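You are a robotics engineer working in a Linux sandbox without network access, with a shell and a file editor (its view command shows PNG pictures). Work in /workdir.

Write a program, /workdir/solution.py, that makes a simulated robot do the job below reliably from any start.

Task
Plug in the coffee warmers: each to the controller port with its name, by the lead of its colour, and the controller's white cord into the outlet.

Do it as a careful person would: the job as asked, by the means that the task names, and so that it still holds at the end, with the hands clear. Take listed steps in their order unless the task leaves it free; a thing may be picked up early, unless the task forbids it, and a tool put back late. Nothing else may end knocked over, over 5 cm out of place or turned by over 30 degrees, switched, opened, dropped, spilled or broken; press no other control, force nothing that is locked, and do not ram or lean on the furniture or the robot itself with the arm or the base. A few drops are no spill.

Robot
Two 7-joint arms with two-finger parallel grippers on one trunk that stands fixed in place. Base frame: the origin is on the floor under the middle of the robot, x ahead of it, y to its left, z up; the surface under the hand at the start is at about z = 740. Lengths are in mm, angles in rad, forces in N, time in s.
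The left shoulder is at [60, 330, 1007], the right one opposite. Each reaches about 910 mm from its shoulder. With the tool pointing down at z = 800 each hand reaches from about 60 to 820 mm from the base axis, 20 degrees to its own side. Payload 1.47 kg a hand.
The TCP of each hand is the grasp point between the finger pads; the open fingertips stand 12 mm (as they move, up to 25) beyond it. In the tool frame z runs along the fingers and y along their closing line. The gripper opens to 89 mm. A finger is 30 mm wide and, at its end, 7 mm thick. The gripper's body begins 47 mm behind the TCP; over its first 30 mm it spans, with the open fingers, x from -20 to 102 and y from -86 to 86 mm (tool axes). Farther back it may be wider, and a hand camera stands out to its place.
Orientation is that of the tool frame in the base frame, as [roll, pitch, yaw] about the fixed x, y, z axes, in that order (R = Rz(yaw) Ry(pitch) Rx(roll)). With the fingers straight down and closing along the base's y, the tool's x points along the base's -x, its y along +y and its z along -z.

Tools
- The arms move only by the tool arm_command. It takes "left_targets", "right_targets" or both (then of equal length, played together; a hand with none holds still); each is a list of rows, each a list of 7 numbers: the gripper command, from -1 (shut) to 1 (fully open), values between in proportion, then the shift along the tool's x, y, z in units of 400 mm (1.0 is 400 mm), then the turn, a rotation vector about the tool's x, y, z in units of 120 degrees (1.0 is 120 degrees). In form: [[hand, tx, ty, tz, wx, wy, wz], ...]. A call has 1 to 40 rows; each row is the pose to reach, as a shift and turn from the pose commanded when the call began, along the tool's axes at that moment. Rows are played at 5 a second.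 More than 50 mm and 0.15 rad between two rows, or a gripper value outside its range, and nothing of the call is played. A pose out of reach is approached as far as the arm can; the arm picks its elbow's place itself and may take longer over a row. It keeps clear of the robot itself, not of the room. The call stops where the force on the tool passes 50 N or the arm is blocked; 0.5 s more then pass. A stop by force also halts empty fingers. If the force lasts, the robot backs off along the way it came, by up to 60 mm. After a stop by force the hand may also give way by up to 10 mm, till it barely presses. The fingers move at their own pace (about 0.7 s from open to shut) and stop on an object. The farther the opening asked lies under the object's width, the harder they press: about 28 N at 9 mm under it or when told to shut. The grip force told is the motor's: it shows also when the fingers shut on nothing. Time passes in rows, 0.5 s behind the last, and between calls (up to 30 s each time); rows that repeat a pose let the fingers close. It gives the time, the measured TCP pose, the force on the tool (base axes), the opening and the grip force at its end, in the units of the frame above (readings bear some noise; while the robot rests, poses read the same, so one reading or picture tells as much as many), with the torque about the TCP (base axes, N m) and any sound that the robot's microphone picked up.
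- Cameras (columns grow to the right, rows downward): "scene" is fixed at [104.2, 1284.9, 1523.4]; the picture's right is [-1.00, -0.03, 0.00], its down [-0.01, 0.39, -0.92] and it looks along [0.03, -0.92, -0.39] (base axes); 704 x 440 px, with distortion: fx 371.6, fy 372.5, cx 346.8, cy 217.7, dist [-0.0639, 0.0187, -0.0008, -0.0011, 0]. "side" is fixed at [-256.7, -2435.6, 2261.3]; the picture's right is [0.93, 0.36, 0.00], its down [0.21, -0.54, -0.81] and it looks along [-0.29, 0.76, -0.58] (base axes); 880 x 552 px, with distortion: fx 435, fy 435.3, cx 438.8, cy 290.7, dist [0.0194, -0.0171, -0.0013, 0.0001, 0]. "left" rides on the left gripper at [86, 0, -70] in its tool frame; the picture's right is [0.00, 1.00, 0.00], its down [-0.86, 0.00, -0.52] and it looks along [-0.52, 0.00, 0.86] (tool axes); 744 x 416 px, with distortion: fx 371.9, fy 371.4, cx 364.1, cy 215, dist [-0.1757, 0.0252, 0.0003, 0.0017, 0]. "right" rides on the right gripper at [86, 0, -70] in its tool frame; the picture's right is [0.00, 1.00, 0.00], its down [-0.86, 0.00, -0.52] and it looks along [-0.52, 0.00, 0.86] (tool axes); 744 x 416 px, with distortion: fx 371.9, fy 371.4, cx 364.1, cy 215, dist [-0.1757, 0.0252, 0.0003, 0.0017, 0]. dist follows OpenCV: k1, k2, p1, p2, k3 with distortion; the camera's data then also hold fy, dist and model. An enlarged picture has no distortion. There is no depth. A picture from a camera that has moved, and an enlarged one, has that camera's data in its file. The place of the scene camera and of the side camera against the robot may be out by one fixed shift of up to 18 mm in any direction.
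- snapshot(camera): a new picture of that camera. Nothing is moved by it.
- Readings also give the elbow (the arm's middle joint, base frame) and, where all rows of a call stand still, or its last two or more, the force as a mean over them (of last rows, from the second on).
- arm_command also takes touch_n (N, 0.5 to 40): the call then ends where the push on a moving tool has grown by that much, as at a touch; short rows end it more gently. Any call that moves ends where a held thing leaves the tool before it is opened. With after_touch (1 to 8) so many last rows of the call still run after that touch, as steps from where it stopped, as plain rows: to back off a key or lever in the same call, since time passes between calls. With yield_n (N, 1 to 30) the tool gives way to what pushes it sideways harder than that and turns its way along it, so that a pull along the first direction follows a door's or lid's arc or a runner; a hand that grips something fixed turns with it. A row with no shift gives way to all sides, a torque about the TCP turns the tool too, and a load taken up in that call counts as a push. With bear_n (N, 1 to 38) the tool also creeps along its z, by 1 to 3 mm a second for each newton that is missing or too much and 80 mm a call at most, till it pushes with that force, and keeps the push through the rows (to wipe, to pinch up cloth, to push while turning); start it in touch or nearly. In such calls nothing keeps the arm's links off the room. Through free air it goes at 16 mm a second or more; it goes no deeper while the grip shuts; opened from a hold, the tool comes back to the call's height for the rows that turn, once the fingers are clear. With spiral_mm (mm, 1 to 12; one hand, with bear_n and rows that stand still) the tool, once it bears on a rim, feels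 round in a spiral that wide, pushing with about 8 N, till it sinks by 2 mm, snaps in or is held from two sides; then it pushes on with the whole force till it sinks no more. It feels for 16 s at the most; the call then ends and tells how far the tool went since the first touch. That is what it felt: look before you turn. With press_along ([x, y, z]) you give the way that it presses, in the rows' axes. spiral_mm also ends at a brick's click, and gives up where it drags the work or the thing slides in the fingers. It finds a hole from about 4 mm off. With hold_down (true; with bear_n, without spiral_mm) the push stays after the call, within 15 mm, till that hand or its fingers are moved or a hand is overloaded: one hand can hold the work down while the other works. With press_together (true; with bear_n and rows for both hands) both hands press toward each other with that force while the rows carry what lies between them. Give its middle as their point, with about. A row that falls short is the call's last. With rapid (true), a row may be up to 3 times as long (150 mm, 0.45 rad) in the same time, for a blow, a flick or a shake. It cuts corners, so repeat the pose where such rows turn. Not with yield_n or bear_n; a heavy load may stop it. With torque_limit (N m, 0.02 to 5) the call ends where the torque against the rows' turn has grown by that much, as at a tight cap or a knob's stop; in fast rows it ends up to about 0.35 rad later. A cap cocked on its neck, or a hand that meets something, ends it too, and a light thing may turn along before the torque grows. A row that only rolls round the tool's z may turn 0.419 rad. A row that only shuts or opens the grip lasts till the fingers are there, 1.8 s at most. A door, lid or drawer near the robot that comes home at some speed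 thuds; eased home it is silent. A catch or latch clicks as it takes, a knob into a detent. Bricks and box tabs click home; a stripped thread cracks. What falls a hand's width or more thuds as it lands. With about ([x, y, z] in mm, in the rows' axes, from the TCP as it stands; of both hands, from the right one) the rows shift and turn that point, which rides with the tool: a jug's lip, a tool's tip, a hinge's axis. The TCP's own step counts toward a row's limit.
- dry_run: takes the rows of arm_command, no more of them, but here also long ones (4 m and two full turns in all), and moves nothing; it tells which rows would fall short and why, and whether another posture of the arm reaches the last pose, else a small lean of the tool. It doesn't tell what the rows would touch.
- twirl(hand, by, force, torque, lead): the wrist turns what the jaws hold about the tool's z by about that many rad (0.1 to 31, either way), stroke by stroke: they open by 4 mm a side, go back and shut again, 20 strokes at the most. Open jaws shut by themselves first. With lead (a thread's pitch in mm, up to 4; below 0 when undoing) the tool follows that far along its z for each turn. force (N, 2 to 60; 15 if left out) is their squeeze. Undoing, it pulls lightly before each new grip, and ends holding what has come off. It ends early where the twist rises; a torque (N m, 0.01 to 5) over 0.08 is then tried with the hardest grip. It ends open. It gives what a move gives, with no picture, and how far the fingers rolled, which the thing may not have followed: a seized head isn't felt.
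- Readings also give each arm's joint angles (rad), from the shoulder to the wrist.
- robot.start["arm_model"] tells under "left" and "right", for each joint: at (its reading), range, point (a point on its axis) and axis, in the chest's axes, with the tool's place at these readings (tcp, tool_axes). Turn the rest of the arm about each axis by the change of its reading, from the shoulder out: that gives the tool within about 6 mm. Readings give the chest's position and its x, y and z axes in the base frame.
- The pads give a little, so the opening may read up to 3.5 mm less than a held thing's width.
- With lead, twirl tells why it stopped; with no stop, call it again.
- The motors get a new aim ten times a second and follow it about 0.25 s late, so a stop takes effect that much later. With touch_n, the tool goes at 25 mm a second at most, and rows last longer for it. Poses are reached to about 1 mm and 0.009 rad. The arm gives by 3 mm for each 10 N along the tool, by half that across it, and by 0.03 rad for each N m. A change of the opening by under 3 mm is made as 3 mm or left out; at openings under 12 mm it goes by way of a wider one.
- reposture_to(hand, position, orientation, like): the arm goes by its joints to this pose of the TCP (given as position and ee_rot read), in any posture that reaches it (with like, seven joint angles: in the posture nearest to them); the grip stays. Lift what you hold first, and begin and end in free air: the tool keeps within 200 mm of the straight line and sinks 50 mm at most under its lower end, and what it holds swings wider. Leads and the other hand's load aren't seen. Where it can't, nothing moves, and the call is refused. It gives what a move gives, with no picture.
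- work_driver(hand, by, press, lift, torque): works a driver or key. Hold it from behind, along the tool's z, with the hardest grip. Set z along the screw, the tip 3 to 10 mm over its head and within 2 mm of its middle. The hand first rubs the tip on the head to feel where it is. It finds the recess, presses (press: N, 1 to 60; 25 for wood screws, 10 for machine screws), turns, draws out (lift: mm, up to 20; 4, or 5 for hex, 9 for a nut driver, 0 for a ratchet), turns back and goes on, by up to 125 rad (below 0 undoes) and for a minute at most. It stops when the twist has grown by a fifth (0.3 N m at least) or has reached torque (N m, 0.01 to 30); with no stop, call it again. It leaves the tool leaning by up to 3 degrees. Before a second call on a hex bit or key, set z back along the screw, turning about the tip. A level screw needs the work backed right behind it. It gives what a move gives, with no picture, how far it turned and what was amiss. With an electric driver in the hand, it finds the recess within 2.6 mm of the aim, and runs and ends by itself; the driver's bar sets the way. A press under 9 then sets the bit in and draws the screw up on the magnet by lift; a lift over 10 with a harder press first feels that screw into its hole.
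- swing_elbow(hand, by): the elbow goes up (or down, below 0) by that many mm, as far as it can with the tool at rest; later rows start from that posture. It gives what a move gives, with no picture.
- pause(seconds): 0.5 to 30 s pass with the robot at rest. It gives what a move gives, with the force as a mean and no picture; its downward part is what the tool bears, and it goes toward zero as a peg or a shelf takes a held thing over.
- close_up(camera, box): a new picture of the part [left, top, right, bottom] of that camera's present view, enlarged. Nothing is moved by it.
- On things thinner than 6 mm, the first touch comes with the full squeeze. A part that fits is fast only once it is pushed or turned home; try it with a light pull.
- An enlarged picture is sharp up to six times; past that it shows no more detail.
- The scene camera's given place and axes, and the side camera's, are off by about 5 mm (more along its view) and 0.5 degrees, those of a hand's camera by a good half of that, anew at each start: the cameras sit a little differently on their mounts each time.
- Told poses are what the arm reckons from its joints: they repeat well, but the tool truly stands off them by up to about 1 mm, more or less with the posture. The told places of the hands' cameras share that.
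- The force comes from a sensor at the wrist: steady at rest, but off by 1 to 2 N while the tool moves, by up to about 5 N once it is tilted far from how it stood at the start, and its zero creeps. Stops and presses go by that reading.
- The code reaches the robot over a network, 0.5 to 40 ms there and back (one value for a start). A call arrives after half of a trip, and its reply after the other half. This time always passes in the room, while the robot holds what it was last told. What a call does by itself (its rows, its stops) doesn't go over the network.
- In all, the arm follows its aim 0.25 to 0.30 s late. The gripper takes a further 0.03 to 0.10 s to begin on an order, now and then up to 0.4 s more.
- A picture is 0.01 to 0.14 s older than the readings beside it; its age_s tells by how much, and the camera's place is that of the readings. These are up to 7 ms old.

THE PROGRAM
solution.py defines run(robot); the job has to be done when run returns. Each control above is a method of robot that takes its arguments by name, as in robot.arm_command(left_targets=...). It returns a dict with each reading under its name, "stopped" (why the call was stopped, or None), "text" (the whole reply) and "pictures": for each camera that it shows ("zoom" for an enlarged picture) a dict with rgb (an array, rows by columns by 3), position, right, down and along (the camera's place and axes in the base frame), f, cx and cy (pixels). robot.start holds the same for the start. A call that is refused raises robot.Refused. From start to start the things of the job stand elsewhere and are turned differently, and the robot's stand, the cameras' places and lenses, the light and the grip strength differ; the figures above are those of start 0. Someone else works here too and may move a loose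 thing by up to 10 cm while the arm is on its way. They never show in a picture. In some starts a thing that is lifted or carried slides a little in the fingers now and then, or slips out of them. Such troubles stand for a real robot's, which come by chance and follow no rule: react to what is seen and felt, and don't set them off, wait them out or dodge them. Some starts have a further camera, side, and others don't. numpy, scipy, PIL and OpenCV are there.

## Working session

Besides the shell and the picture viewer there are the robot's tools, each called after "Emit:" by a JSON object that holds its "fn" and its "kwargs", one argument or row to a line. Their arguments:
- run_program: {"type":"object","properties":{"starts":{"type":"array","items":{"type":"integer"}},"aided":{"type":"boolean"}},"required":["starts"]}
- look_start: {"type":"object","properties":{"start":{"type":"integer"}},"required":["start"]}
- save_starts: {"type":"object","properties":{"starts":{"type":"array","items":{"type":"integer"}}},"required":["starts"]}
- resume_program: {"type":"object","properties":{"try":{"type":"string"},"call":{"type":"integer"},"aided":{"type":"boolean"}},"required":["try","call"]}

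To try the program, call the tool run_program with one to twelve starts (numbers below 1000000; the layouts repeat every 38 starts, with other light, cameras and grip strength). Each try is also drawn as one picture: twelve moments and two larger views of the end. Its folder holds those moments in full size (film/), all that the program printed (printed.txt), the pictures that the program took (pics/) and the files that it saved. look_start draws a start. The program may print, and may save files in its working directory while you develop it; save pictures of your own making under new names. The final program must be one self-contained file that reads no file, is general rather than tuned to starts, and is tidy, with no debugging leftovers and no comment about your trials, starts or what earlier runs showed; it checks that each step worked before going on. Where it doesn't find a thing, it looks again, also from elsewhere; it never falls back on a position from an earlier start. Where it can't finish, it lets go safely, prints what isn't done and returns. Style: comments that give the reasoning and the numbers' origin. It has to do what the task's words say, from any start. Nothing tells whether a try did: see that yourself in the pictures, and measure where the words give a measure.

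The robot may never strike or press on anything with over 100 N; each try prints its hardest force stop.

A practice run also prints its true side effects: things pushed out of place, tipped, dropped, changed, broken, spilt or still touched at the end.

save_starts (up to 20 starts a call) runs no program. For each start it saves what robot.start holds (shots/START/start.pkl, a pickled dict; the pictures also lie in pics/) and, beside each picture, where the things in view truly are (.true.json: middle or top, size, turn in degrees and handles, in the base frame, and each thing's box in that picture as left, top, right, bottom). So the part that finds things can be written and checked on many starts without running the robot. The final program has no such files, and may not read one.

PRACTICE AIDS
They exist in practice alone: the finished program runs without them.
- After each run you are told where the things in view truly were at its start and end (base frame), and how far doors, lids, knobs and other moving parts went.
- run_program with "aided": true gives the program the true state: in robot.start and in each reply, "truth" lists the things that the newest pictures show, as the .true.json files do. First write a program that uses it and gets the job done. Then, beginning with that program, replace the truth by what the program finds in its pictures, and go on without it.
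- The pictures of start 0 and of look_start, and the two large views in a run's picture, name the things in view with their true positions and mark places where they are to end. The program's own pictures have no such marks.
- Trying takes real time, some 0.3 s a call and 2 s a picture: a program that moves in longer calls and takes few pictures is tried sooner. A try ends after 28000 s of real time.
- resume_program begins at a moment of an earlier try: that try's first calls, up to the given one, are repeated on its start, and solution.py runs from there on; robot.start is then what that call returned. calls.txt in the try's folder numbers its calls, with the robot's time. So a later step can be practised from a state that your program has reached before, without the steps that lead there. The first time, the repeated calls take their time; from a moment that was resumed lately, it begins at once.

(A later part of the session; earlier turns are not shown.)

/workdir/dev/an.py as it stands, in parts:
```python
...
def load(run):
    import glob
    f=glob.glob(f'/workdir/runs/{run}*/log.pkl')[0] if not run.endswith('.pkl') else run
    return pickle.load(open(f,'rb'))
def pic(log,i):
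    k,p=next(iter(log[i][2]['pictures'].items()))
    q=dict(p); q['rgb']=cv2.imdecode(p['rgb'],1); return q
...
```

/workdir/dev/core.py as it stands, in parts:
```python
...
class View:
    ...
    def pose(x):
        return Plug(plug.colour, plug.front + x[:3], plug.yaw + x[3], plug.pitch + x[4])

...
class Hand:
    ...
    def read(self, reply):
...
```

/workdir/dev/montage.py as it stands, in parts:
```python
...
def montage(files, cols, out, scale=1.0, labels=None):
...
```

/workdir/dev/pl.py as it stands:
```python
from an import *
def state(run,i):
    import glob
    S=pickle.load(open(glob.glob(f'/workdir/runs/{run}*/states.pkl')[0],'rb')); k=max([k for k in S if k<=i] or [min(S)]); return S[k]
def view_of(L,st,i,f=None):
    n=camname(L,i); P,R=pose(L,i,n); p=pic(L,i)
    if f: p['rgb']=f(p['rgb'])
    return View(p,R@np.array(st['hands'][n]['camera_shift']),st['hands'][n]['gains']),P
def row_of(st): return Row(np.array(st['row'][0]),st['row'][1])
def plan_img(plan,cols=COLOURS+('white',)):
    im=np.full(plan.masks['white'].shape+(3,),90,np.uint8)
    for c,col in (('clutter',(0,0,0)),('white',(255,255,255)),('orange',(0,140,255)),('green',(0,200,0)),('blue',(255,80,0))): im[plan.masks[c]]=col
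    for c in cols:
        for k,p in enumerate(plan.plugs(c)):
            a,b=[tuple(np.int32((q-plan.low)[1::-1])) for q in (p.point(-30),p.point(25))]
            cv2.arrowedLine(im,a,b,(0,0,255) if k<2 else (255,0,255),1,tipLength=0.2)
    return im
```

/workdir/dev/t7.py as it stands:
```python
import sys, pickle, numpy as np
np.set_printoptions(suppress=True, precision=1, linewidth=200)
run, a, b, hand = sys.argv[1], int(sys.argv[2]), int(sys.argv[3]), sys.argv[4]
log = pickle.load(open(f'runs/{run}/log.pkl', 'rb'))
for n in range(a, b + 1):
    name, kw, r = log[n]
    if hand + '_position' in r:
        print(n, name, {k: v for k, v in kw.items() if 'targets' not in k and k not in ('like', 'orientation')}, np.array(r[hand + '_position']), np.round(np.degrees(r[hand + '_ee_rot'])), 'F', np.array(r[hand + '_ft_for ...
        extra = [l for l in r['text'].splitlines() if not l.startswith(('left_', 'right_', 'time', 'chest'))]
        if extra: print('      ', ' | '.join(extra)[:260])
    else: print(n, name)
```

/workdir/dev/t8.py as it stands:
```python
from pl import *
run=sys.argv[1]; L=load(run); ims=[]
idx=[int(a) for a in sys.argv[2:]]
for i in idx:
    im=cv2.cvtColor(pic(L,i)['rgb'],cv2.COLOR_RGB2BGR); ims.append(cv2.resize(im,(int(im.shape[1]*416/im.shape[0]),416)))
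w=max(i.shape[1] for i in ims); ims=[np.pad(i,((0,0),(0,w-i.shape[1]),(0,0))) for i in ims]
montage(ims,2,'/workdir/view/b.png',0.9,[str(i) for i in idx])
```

View /workdir/view/a88.png

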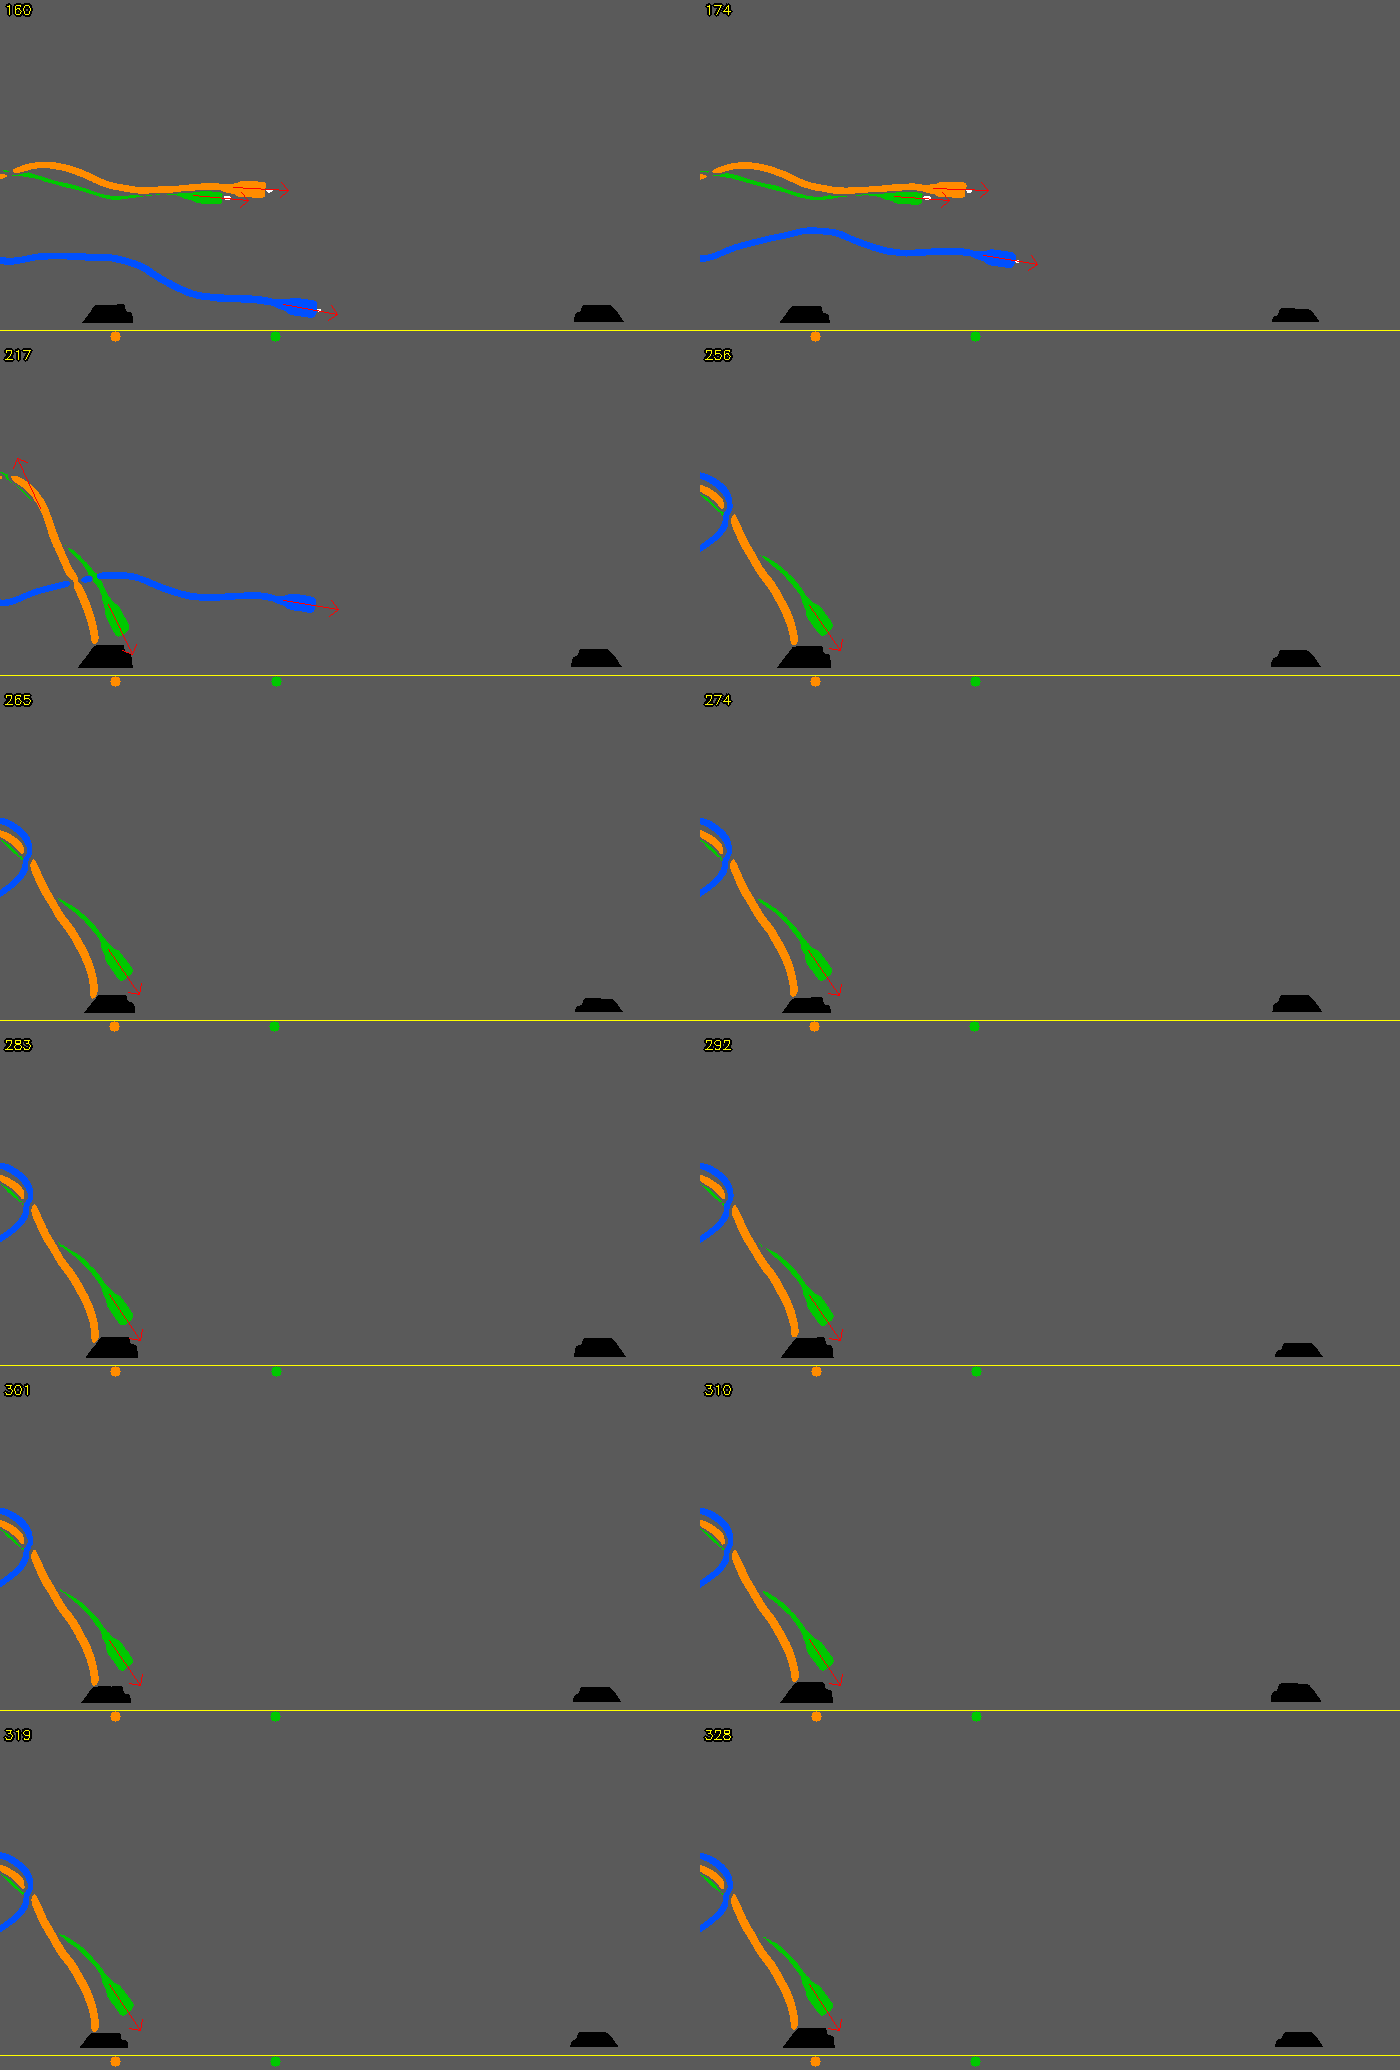

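```bash
cd /workdir && python dev/t7.py 029_start88 183 196 left | grep -v "joints allow" | cut -c1-130; python - <<'EOF'
import pickle
L=pickle.load(open('/workdir/runs/029_start88/log.pkl','rb'))
print([(i,l[0]) for i,l in enumerate(L) if l[0] in('snapshot','close_up') and 170<i<262])
EOF
dev/py dev/t8.py 029_start88 178 179 194 213 260 261
```

```text
183 arm_command {} [557.5 304.3 783.7] [180.   0. -92.] F [-0.2 -0.1 -0.1] w 18.4 J [-1.0, 0.81, 1.15, 2.06, -0.95, 0.95, -0.93] N
184 arm_command {'touch_n': 3} [558.3 303.4 765.5] [180.   0. -92.] F [-0.1  0.3  0. ] w 18.4 J [-0.96, 0.83, 1.1, 2.05, -0.98, 0.
185 arm_command {'touch_n': 8} [558.3 303.5 765.5] [180.   0. -92.] F [-0.2  0.1 -0.2] w 18.4 J [-0.96, 0.83, 1.1, 2.05, -0.98, 0.
186 arm_command {} [557.9 303.6 765.7] [180.   0. -92.] F [ 0.   0.4 -0.3] w 21.6 J [-0.97, 0.83, 1.1, 2.06, -0.98, 0.92, -0.91] N
187 arm_command {'touch_n': 8} [557.3 293.8 765.6] [180.   0. -92.] F [ 0.1  0.2 -0.5] w 21.6 J [-0.95, 0.83, 1.1, 2.06, -0.98, 0.
188 arm_command {} [557.4 294.  765.6] [180.   0. -92.] F [ 0.1  0.3 -0.4] w 21.6 J [-0.95, 0.83, 1.1, 2.06, -0.98, 0.92, -0.89] N
189 arm_command {} [557.4 293.9 765.6] [180.   0. -92.] F [ 0.3  0.2 -0.5] w 14.4 J [-0.95, 0.83, 1.1, 2.06, -0.98, 0.92, -0.89] N
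190 arm_command {} [557.  293.7 776.9] [180.   0. -92.] F [ 0.1  0.1 -0.7] w 14.4 J [-0.96, 0.81, 1.13, 2.06, -0.95, 0.93, -0.91] 
191 arm_command {} [557.4 294.3 820.6] [180.   0. -92.] F [ 0.  -0.1 -0.7] w 14.4 J [-1.03, 0.74, 1.22, 2.05, -0.86, 1.0, -0.96] N
192 arm_command {} [622.5 164.5 820.2] [-180.    0. -180.] F [ 0.3 -0.1 -0.8] w 14.4 J [-0.61, 1.07, 1.26, 1.65, -1.06, 1.26, -2.2
193 arm_command {} [646.  165.7 799.7] [ 180.    0. -180.] F [ 0.1  0.  -0.6] w 14.4 J [-0.53, 1.12, 1.2, 1.54, -1.09, 1.26, -2.3]
194 close_up
195 arm_command {} [662.8 165.1 798.8] [-180.    4. -180.] F [-0.3 -0.1 -0.4] w 14.4 J [-0.53, 1.12, 1.19, 1.53, -1.12, 1.2, -2.29
196 arm_command {'touch_n': 4} [669.2 167.  797.7] [ 180.    3. -179.] F [-0.1  1.7 -1.8] w 14.4 J [-0.51, 1.13, 1.18, 1.49, -1.12
[(174, 'snapshot'), (175, 'close_up'), (178, 'snapshot'), (179, 'close_up'), (194, 'close_up'), (213, 'close_up'), (217, 'snapshot'), (218, 'close_up'), (221, 'snapshot'), (222, 'close_up'), (235, 'close_up'), (252, 'close_up'), (256, 'snapshot'), (257, 'close_up'), (260, 'snapshot'), (261, 'close_up')]
```

View /workdir/view/b.png

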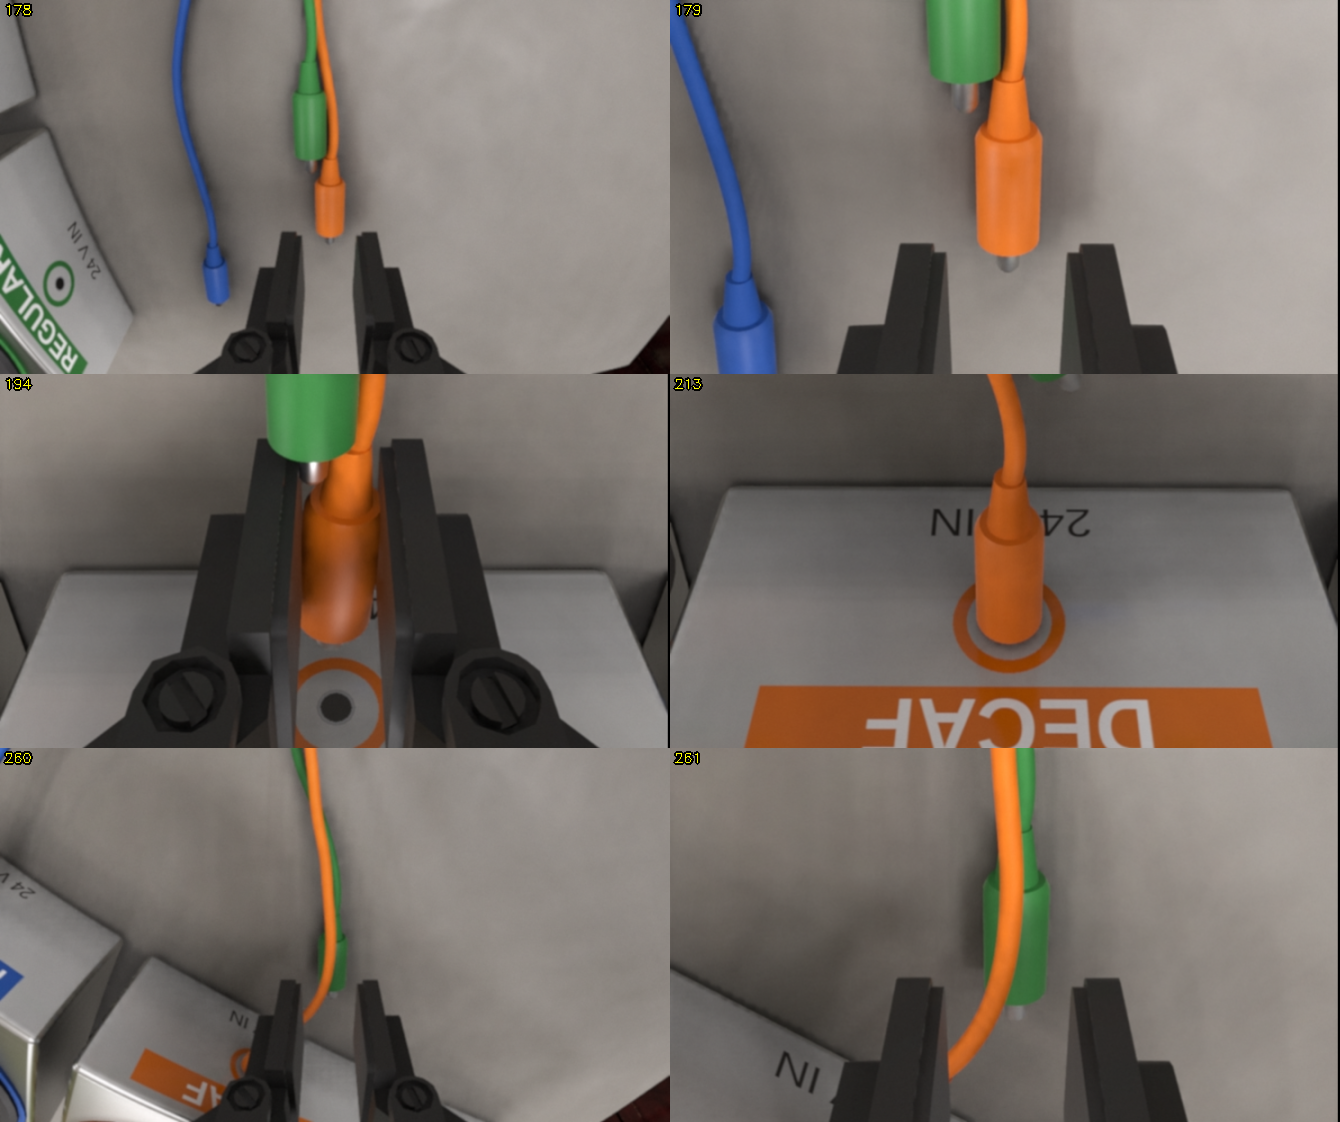

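```bash
cd /workdir && cat > dev/t10.py <<'EOF'
import pickle, glob, re, numpy as np
for d in sorted(glob.glob('/workdir/runs/0[12][0-9]_*')):
    if int(d.split('/')[-1][:3]) < 14: continue
    try: L = pickle.load(open(d + '/log.pkl', 'rb')); T = open(d + '/trace.txt').read()
    except Exception as e: continue
    base = 0
    ws = []
    for i, (name, kw, r) in enumerate(L):
        if name == 'close_up' and L[i-1][0] == 'arm_command':
            h = kw['camera']; p = L[i-1]
            rows = p[1].get(h + '_targets')
            if rows and rows[-1][0] == -1 and p[2][h + '_grip_width'] > 3: ws.append(p[2][h + '_grip_width'])
    pushes = re.findall(r'push (.*)', T)
    nos = [p for p in pushes if '*' not in p]
    top = max([int(x) for p in pushes for x in re.findall(r'/(\d+)', p)] or [0])
    print(d.split('/')[-1], ws, 'top', top, 'nosnap', len(nos))
    for p in nos: print('        ', p[:150])
EOF
python dev/t10.py
```

```text
014_start10 [12.8, 12.8, 12.8, 12.8, 12.8, 12.8, 28.0] top 24 nosnap 0
014_start11 [13.9, 13.6, 12.8, 12.8, 12.8, 13.3, 12.8, 12.8, 28.1] top 27 nosnap 1
         -2.9/-0 -2.8/4 -0.8/6 -0.0/8 0.7/10 1.2/12 1.7/16 1.3/3 1.5/3 1.5/1
014_start2 [13.7, 12.8, 12.8, 12.8, 13.1, 12.8, 28.1] top 25 nosnap 0
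014_start4 [12.7, 13.3, 12.7, 12.7, 12.7, 12.7, 27.9, 27.9] top 25 nosnap 0
014_start5 [12.8, 12.8, 12.8, 12.8, 12.8, 12.8, 28.2] top 25 nosnap 0
014_start6 [13.5, 14.0, 12.7, 12.7, 12.7, 12.7, 28.1] top 25 nosnap 0
014_start7 [13.1, 12.9, 12.9, 12.9, 12.9, 12.9, 28.1] top 25 nosnap 0
014_start8 [12.9, 12.9, 12.9, 12.9, 12.9, 12.9, 28.1] top 24 nosnap 0
015_start38 [12.8, 12.8, 12.8, 13.1, 12.8, 12.8, 28.0] top 25 nosnap 0
015_start39 [12.8, 12.8, 12.8, 12.8, 12.8, 12.8, 28.1] top 24 nosnap 0
015_start41 [12.8, 12.8, 12.8, 13.2, 12.8, 12.8, 27.9] top 25 nosnap 0
015_start47 [12.7, 12.7, 12.7, 12.7, 12.7, 12.7, 27.9] top 44 nosnap 2
         9.8/-0 10.7/2 10.9/8 11.0/11 11.0/15 11.0/20 11.1/22 11.1/26 11.3/30 11.3/34 11.4/36 11.4/40 11.4/43 10.5/15 10.0/7 10.1/5 10.1/3 10.0/2
         9.9/0 10.4/2 10.6/6 11.0/10 11.1/15 11.0/19 11.1/22 11.2/26 11.2/30 11.3/34 11.3/37 11.4/41 11.4/44 10.3/15 10.2/7 10.4/4 10.2/2
016_start43 [14.0, 13.0, 13.0, 13.0, 13.0, 13.0, 13.0, 13.0, 28.1] top 23 nosnap 0
016_start46 [12.8, 12.8, 12.8, 13.6, 12.8, 12.8, 12.8, 12.8, 28.0] top 23 nosnap 0
016_start48 [13.7, 12.9, 12.9, 14.0, 12.9, 12.9, 12.9, 12.9, 28.1] top 25 nosnap 0
016_start77 [13.2, 12.8, 12.8] top 24 nosnap 0
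020_start117 [12.7, 12.7, 12.7, 12.7, 12.7, 12.7, 27.9] top 26 nosnap 0
020_start123 [12.8, 12.8, 13.2, 12.8, 12.8, 12.8, 12.8, 28.0] top 26 nosnap 0
020_start195 [12.9, 12.9, 12.9, 12.9, 12.9, 12.9, 27.9] top 24 nosnap 0
020_start238 [12.7, 12.7, 13.2, 12.7, 12.7, 12.7, 28.1] top 25 nosnap 0
020_start77 [12.8, 12.8, 12.8, 12.8, 12.8, 12.8, 28.0] top 25 nosnap 0
020_start79 [12.9, 12.9, 12.9, 13.3, 12.9, 12.9, 28.1] top 25 nosnap 0
021_start40 [13.2, 12.9, 12.9, 12.9, 12.9, 13.2, 28.0] top 25 nosnap 0
021_start42 [12.7, 13.1, 12.7, 12.7, 12.7, 12.7, 27.9] top 24 nosnap 0
021_start44 [13.6, 13.9, 12.7, 12.7, 12.7, 12.7, 27.9] top 26 nosnap 0
021_start49 [13.9, 12.9, 12.9, 13.3, 12.9, 12.9, 27.9] top 24 nosnap 0
022_start12 [12.8, 13.1, 12.8, 12.8, 14.4, 13.7, 28.1] top 25 nosnap 0
022_start13 [12.8, 12.8, 12.8, 13.6, 12.8, 12.8, 28.1] top 24 nosnap 0
022_start14 [13.1, 12.7, 12.7, 12.7, 12.7, 13.7, 27.9] top 24 nosnap 0
022_start15 [14.1, 12.9, 12.9, 13.7, 12.9, 12.9, 28.1] top 25 nosnap 0
022_start16 [13.3, 13.3, 12.8, 13.9, 12.8, 12.8, 28.1] top 24 nosnap 0
022_start17 [13.6, 12.9, 12.9, 12.9, 13.6, 12.9, 28.1] top 25 nosnap 0
022_start18 [13.0, 13.3, 13.0, 13.0, 13.0, 13.0, 28.1] top 24 nosnap 0
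022_start19 [12.9, 13.7, 12.9, 13.7, 12.9, 12.9, 28.1] top 25 nosnap 0
023_start42 [12.7, 13.1, 12.7, 12.7, 12.7, 12.7, 27.9] top 25 nosnap 0
023_start44 [12.7, 12.7, 12.7, 12.7, 12.7, 12.7, 27.9] top 27 nosnap 0
023_start48 [12.9, 12.9, 12.9, 12.9, 12.9, 12.9, 28.1] top 24 nosnap 0
023_start50 [12.8, 13.2, 12.8, 12.8, 12.8, 12.8, 28.0] top 26 nosnap 0
023_start52 [12.8, 12.8, 12.8, 12.8, 12.8, 12.8, 28.1] top 25 nosnap 0
023_start54 [14.1, 13.7, 12.8, 14.1, 12.8, 12.8, 27.9] top 25 nosnap 0
023_start55 [14.0, 12.8, 12.8, 13.2, 12.8, 12.8, 28.0] top 36 nosnap 0
023_start56 [12.9, 12.9, 12.9, 12.9, 12.9, 13.7, 28.0] top 26 nosnap 0
024_start52 [12.8, 28.1] top 24 nosnap 0
025_start42 [27.9] top 24 nosnap 0
026_start42 [12.7, 12.7, 12.7] top 23 nosnap 0
027_start42 [12.7, 13.1, 12.7, 12.7, 13.1] top 24 nosnap 0
028_start42 [12.7, 12.7, 12.7] top 24 nosnap 0
029_start80 [12.8, 13.2, 12.8, 12.8, 12.8, 12.8, 27.9] top 27 nosnap 0
029_start81 [12.7, 12.7, 12.7, 12.7, 12.7, 12.7, 27.9] top 24 nosnap 0
029_start82 [12.9, 12.9, 12.9, 14.8, 12.9, 14.0, 28.0] top 25 nosnap 0
029_start85 [12.8, 12.8, 12.8, 12.8, 12.8, 12.8, 28.0] top 25 nosnap 0
029_start86 [12.8, 12.8, 12.8, 12.8, 12.8, 12.8, 28.2] top 25 nosnap 0
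029_start88 [13.0, 13.3, 13.0, 14.4, 13.0, 28.1] top 25 nosnap 1
         2.8/-0 2.9/5 3.6/6 4.3/9 4.9/13 5.2/15 5.7/19 6.3/20 10.6/16 10.7/17 13.4/16 13.3/4 13.2/3 13.3/1
029_start89 [12.8, 12.8, 12.8, 14.0, 12.8, 12.8, 28.1] top 25 nosnap 0
029_start90 [13.2, 12.7, 12.7, 12.7, 12.7, 13.5, 28.1] top 25 nosnap 0
029_start91 [13.6, 12.7, 12.7, 13.6, 12.7, 12.7, 28.0] top 24 nosnap 0
029_start92 [12.9, 12.9, 12.9, 13.7, 12.9, 12.9, 28.0] top 24 nosnap 0
029_start93 [14.0, 12.7, 12.7, 12.7, 12.7, 12.7, 28.1] top 25 nosnap 0
029_start94 [12.8, 13.3, 12.8, 12.8, 12.8, 12.8, 28.1] top 24 nosnap 0
```

```bash
cd /workdir && cat > dev/t11.py <<'EOF'
from pl import *
import glob, collections
T=collections.defaultdict(list); ims=[]; lab=[]
for d in sorted(glob.glob('/workdir/runs/0[12][0-9]_*')):
    if int(d.split('/')[-1][:3]) < 14: continue
    L = pickle.load(open(d + '/log.pkl', 'rb'))
    for i in range(2,len(L)-6):
        name,kw,r=L[i]
        if name!='arm_command': continue
        h='left' if 'left_targets' in kw else 'right'; rows=kw[h+'_targets']
        if rows[-1][0]!=-1 or L[i-1][0]!='arm_command' or h+'_targets' not in L[i-1][1] or L[i-1][1][h+'_targets'][-1][0]==-1: continue
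        w=r[h+'_grip_width']; P,R=pose(L,i,h)
        if not 10<w<17 or P[2]>775: continue
        lean=round(np.degrees(np.arccos(-R[2,2]))/2.5)*2.5
        T[lean].append(w)
        if w>13.3+0.07*lean:
            j=next((j for j in range(i,i+7) if L[j][0]=='close_up'),None)
            print(d.split('/')[-1],i,lean,w,j)
            if j: ims.append(cv2.resize(cv2.cvtColor(pic(L,j)['rgb'],cv2.COLOR_RGB2BGR),(560,314))); lab.append(f'{d[-11:]} {w} lean {lean}')
for k in sorted(T): print(k,len(T[k]),dict(sorted(collections.Counter(T[k]).items())))
montage(ims,2,'/workdir/view/b.png',1,lab)
EOF
dev/py dev/t11.py
```

```text
016_start43 79 0.0 14.0 84
016_start46 226 0.0 13.6 231
016_start48 121 0.0 13.7 126
016_start48 262 0.0 13.7 None
016_start48 282 0.0 14.0 None
016_start48 303 0.0 14.0 308
016_start77 169 0.0 13.6 174
022_start12 219 0.0 14.4 224
022_start12 351 0.0 13.7 356
023_start54 114 0.0 14.1 119
029_start82 209 0.0 14.8 214
029_start88 189 0.0 14.4 194
0.0 333 {12.7: 90, 12.8: 136, 12.9: 70, 13.0: 16, 13.1: 3, 13.2: 4, 13.3: 2, 13.6: 2, 13.7: 3, 14.0: 3, 14.1: 1, 14.4: 2, 14.8: 1}
2.5 6 {12.7: 1, 12.8: 2, 12.9: 1, 13.3: 2}
5.0 11 {13.1: 4, 13.2: 3, 13.3: 4}
7.5 7 {13.2: 1, 13.6: 4, 13.7: 2}
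10.0 11 {13.5: 2, 13.6: 3, 13.7: 6}
12.5 8 {13.5: 2, 13.6: 4, 13.7: 1, 13.9: 1}
15.0 5 {13.6: 3, 13.7: 1, 14.0: 1}
```

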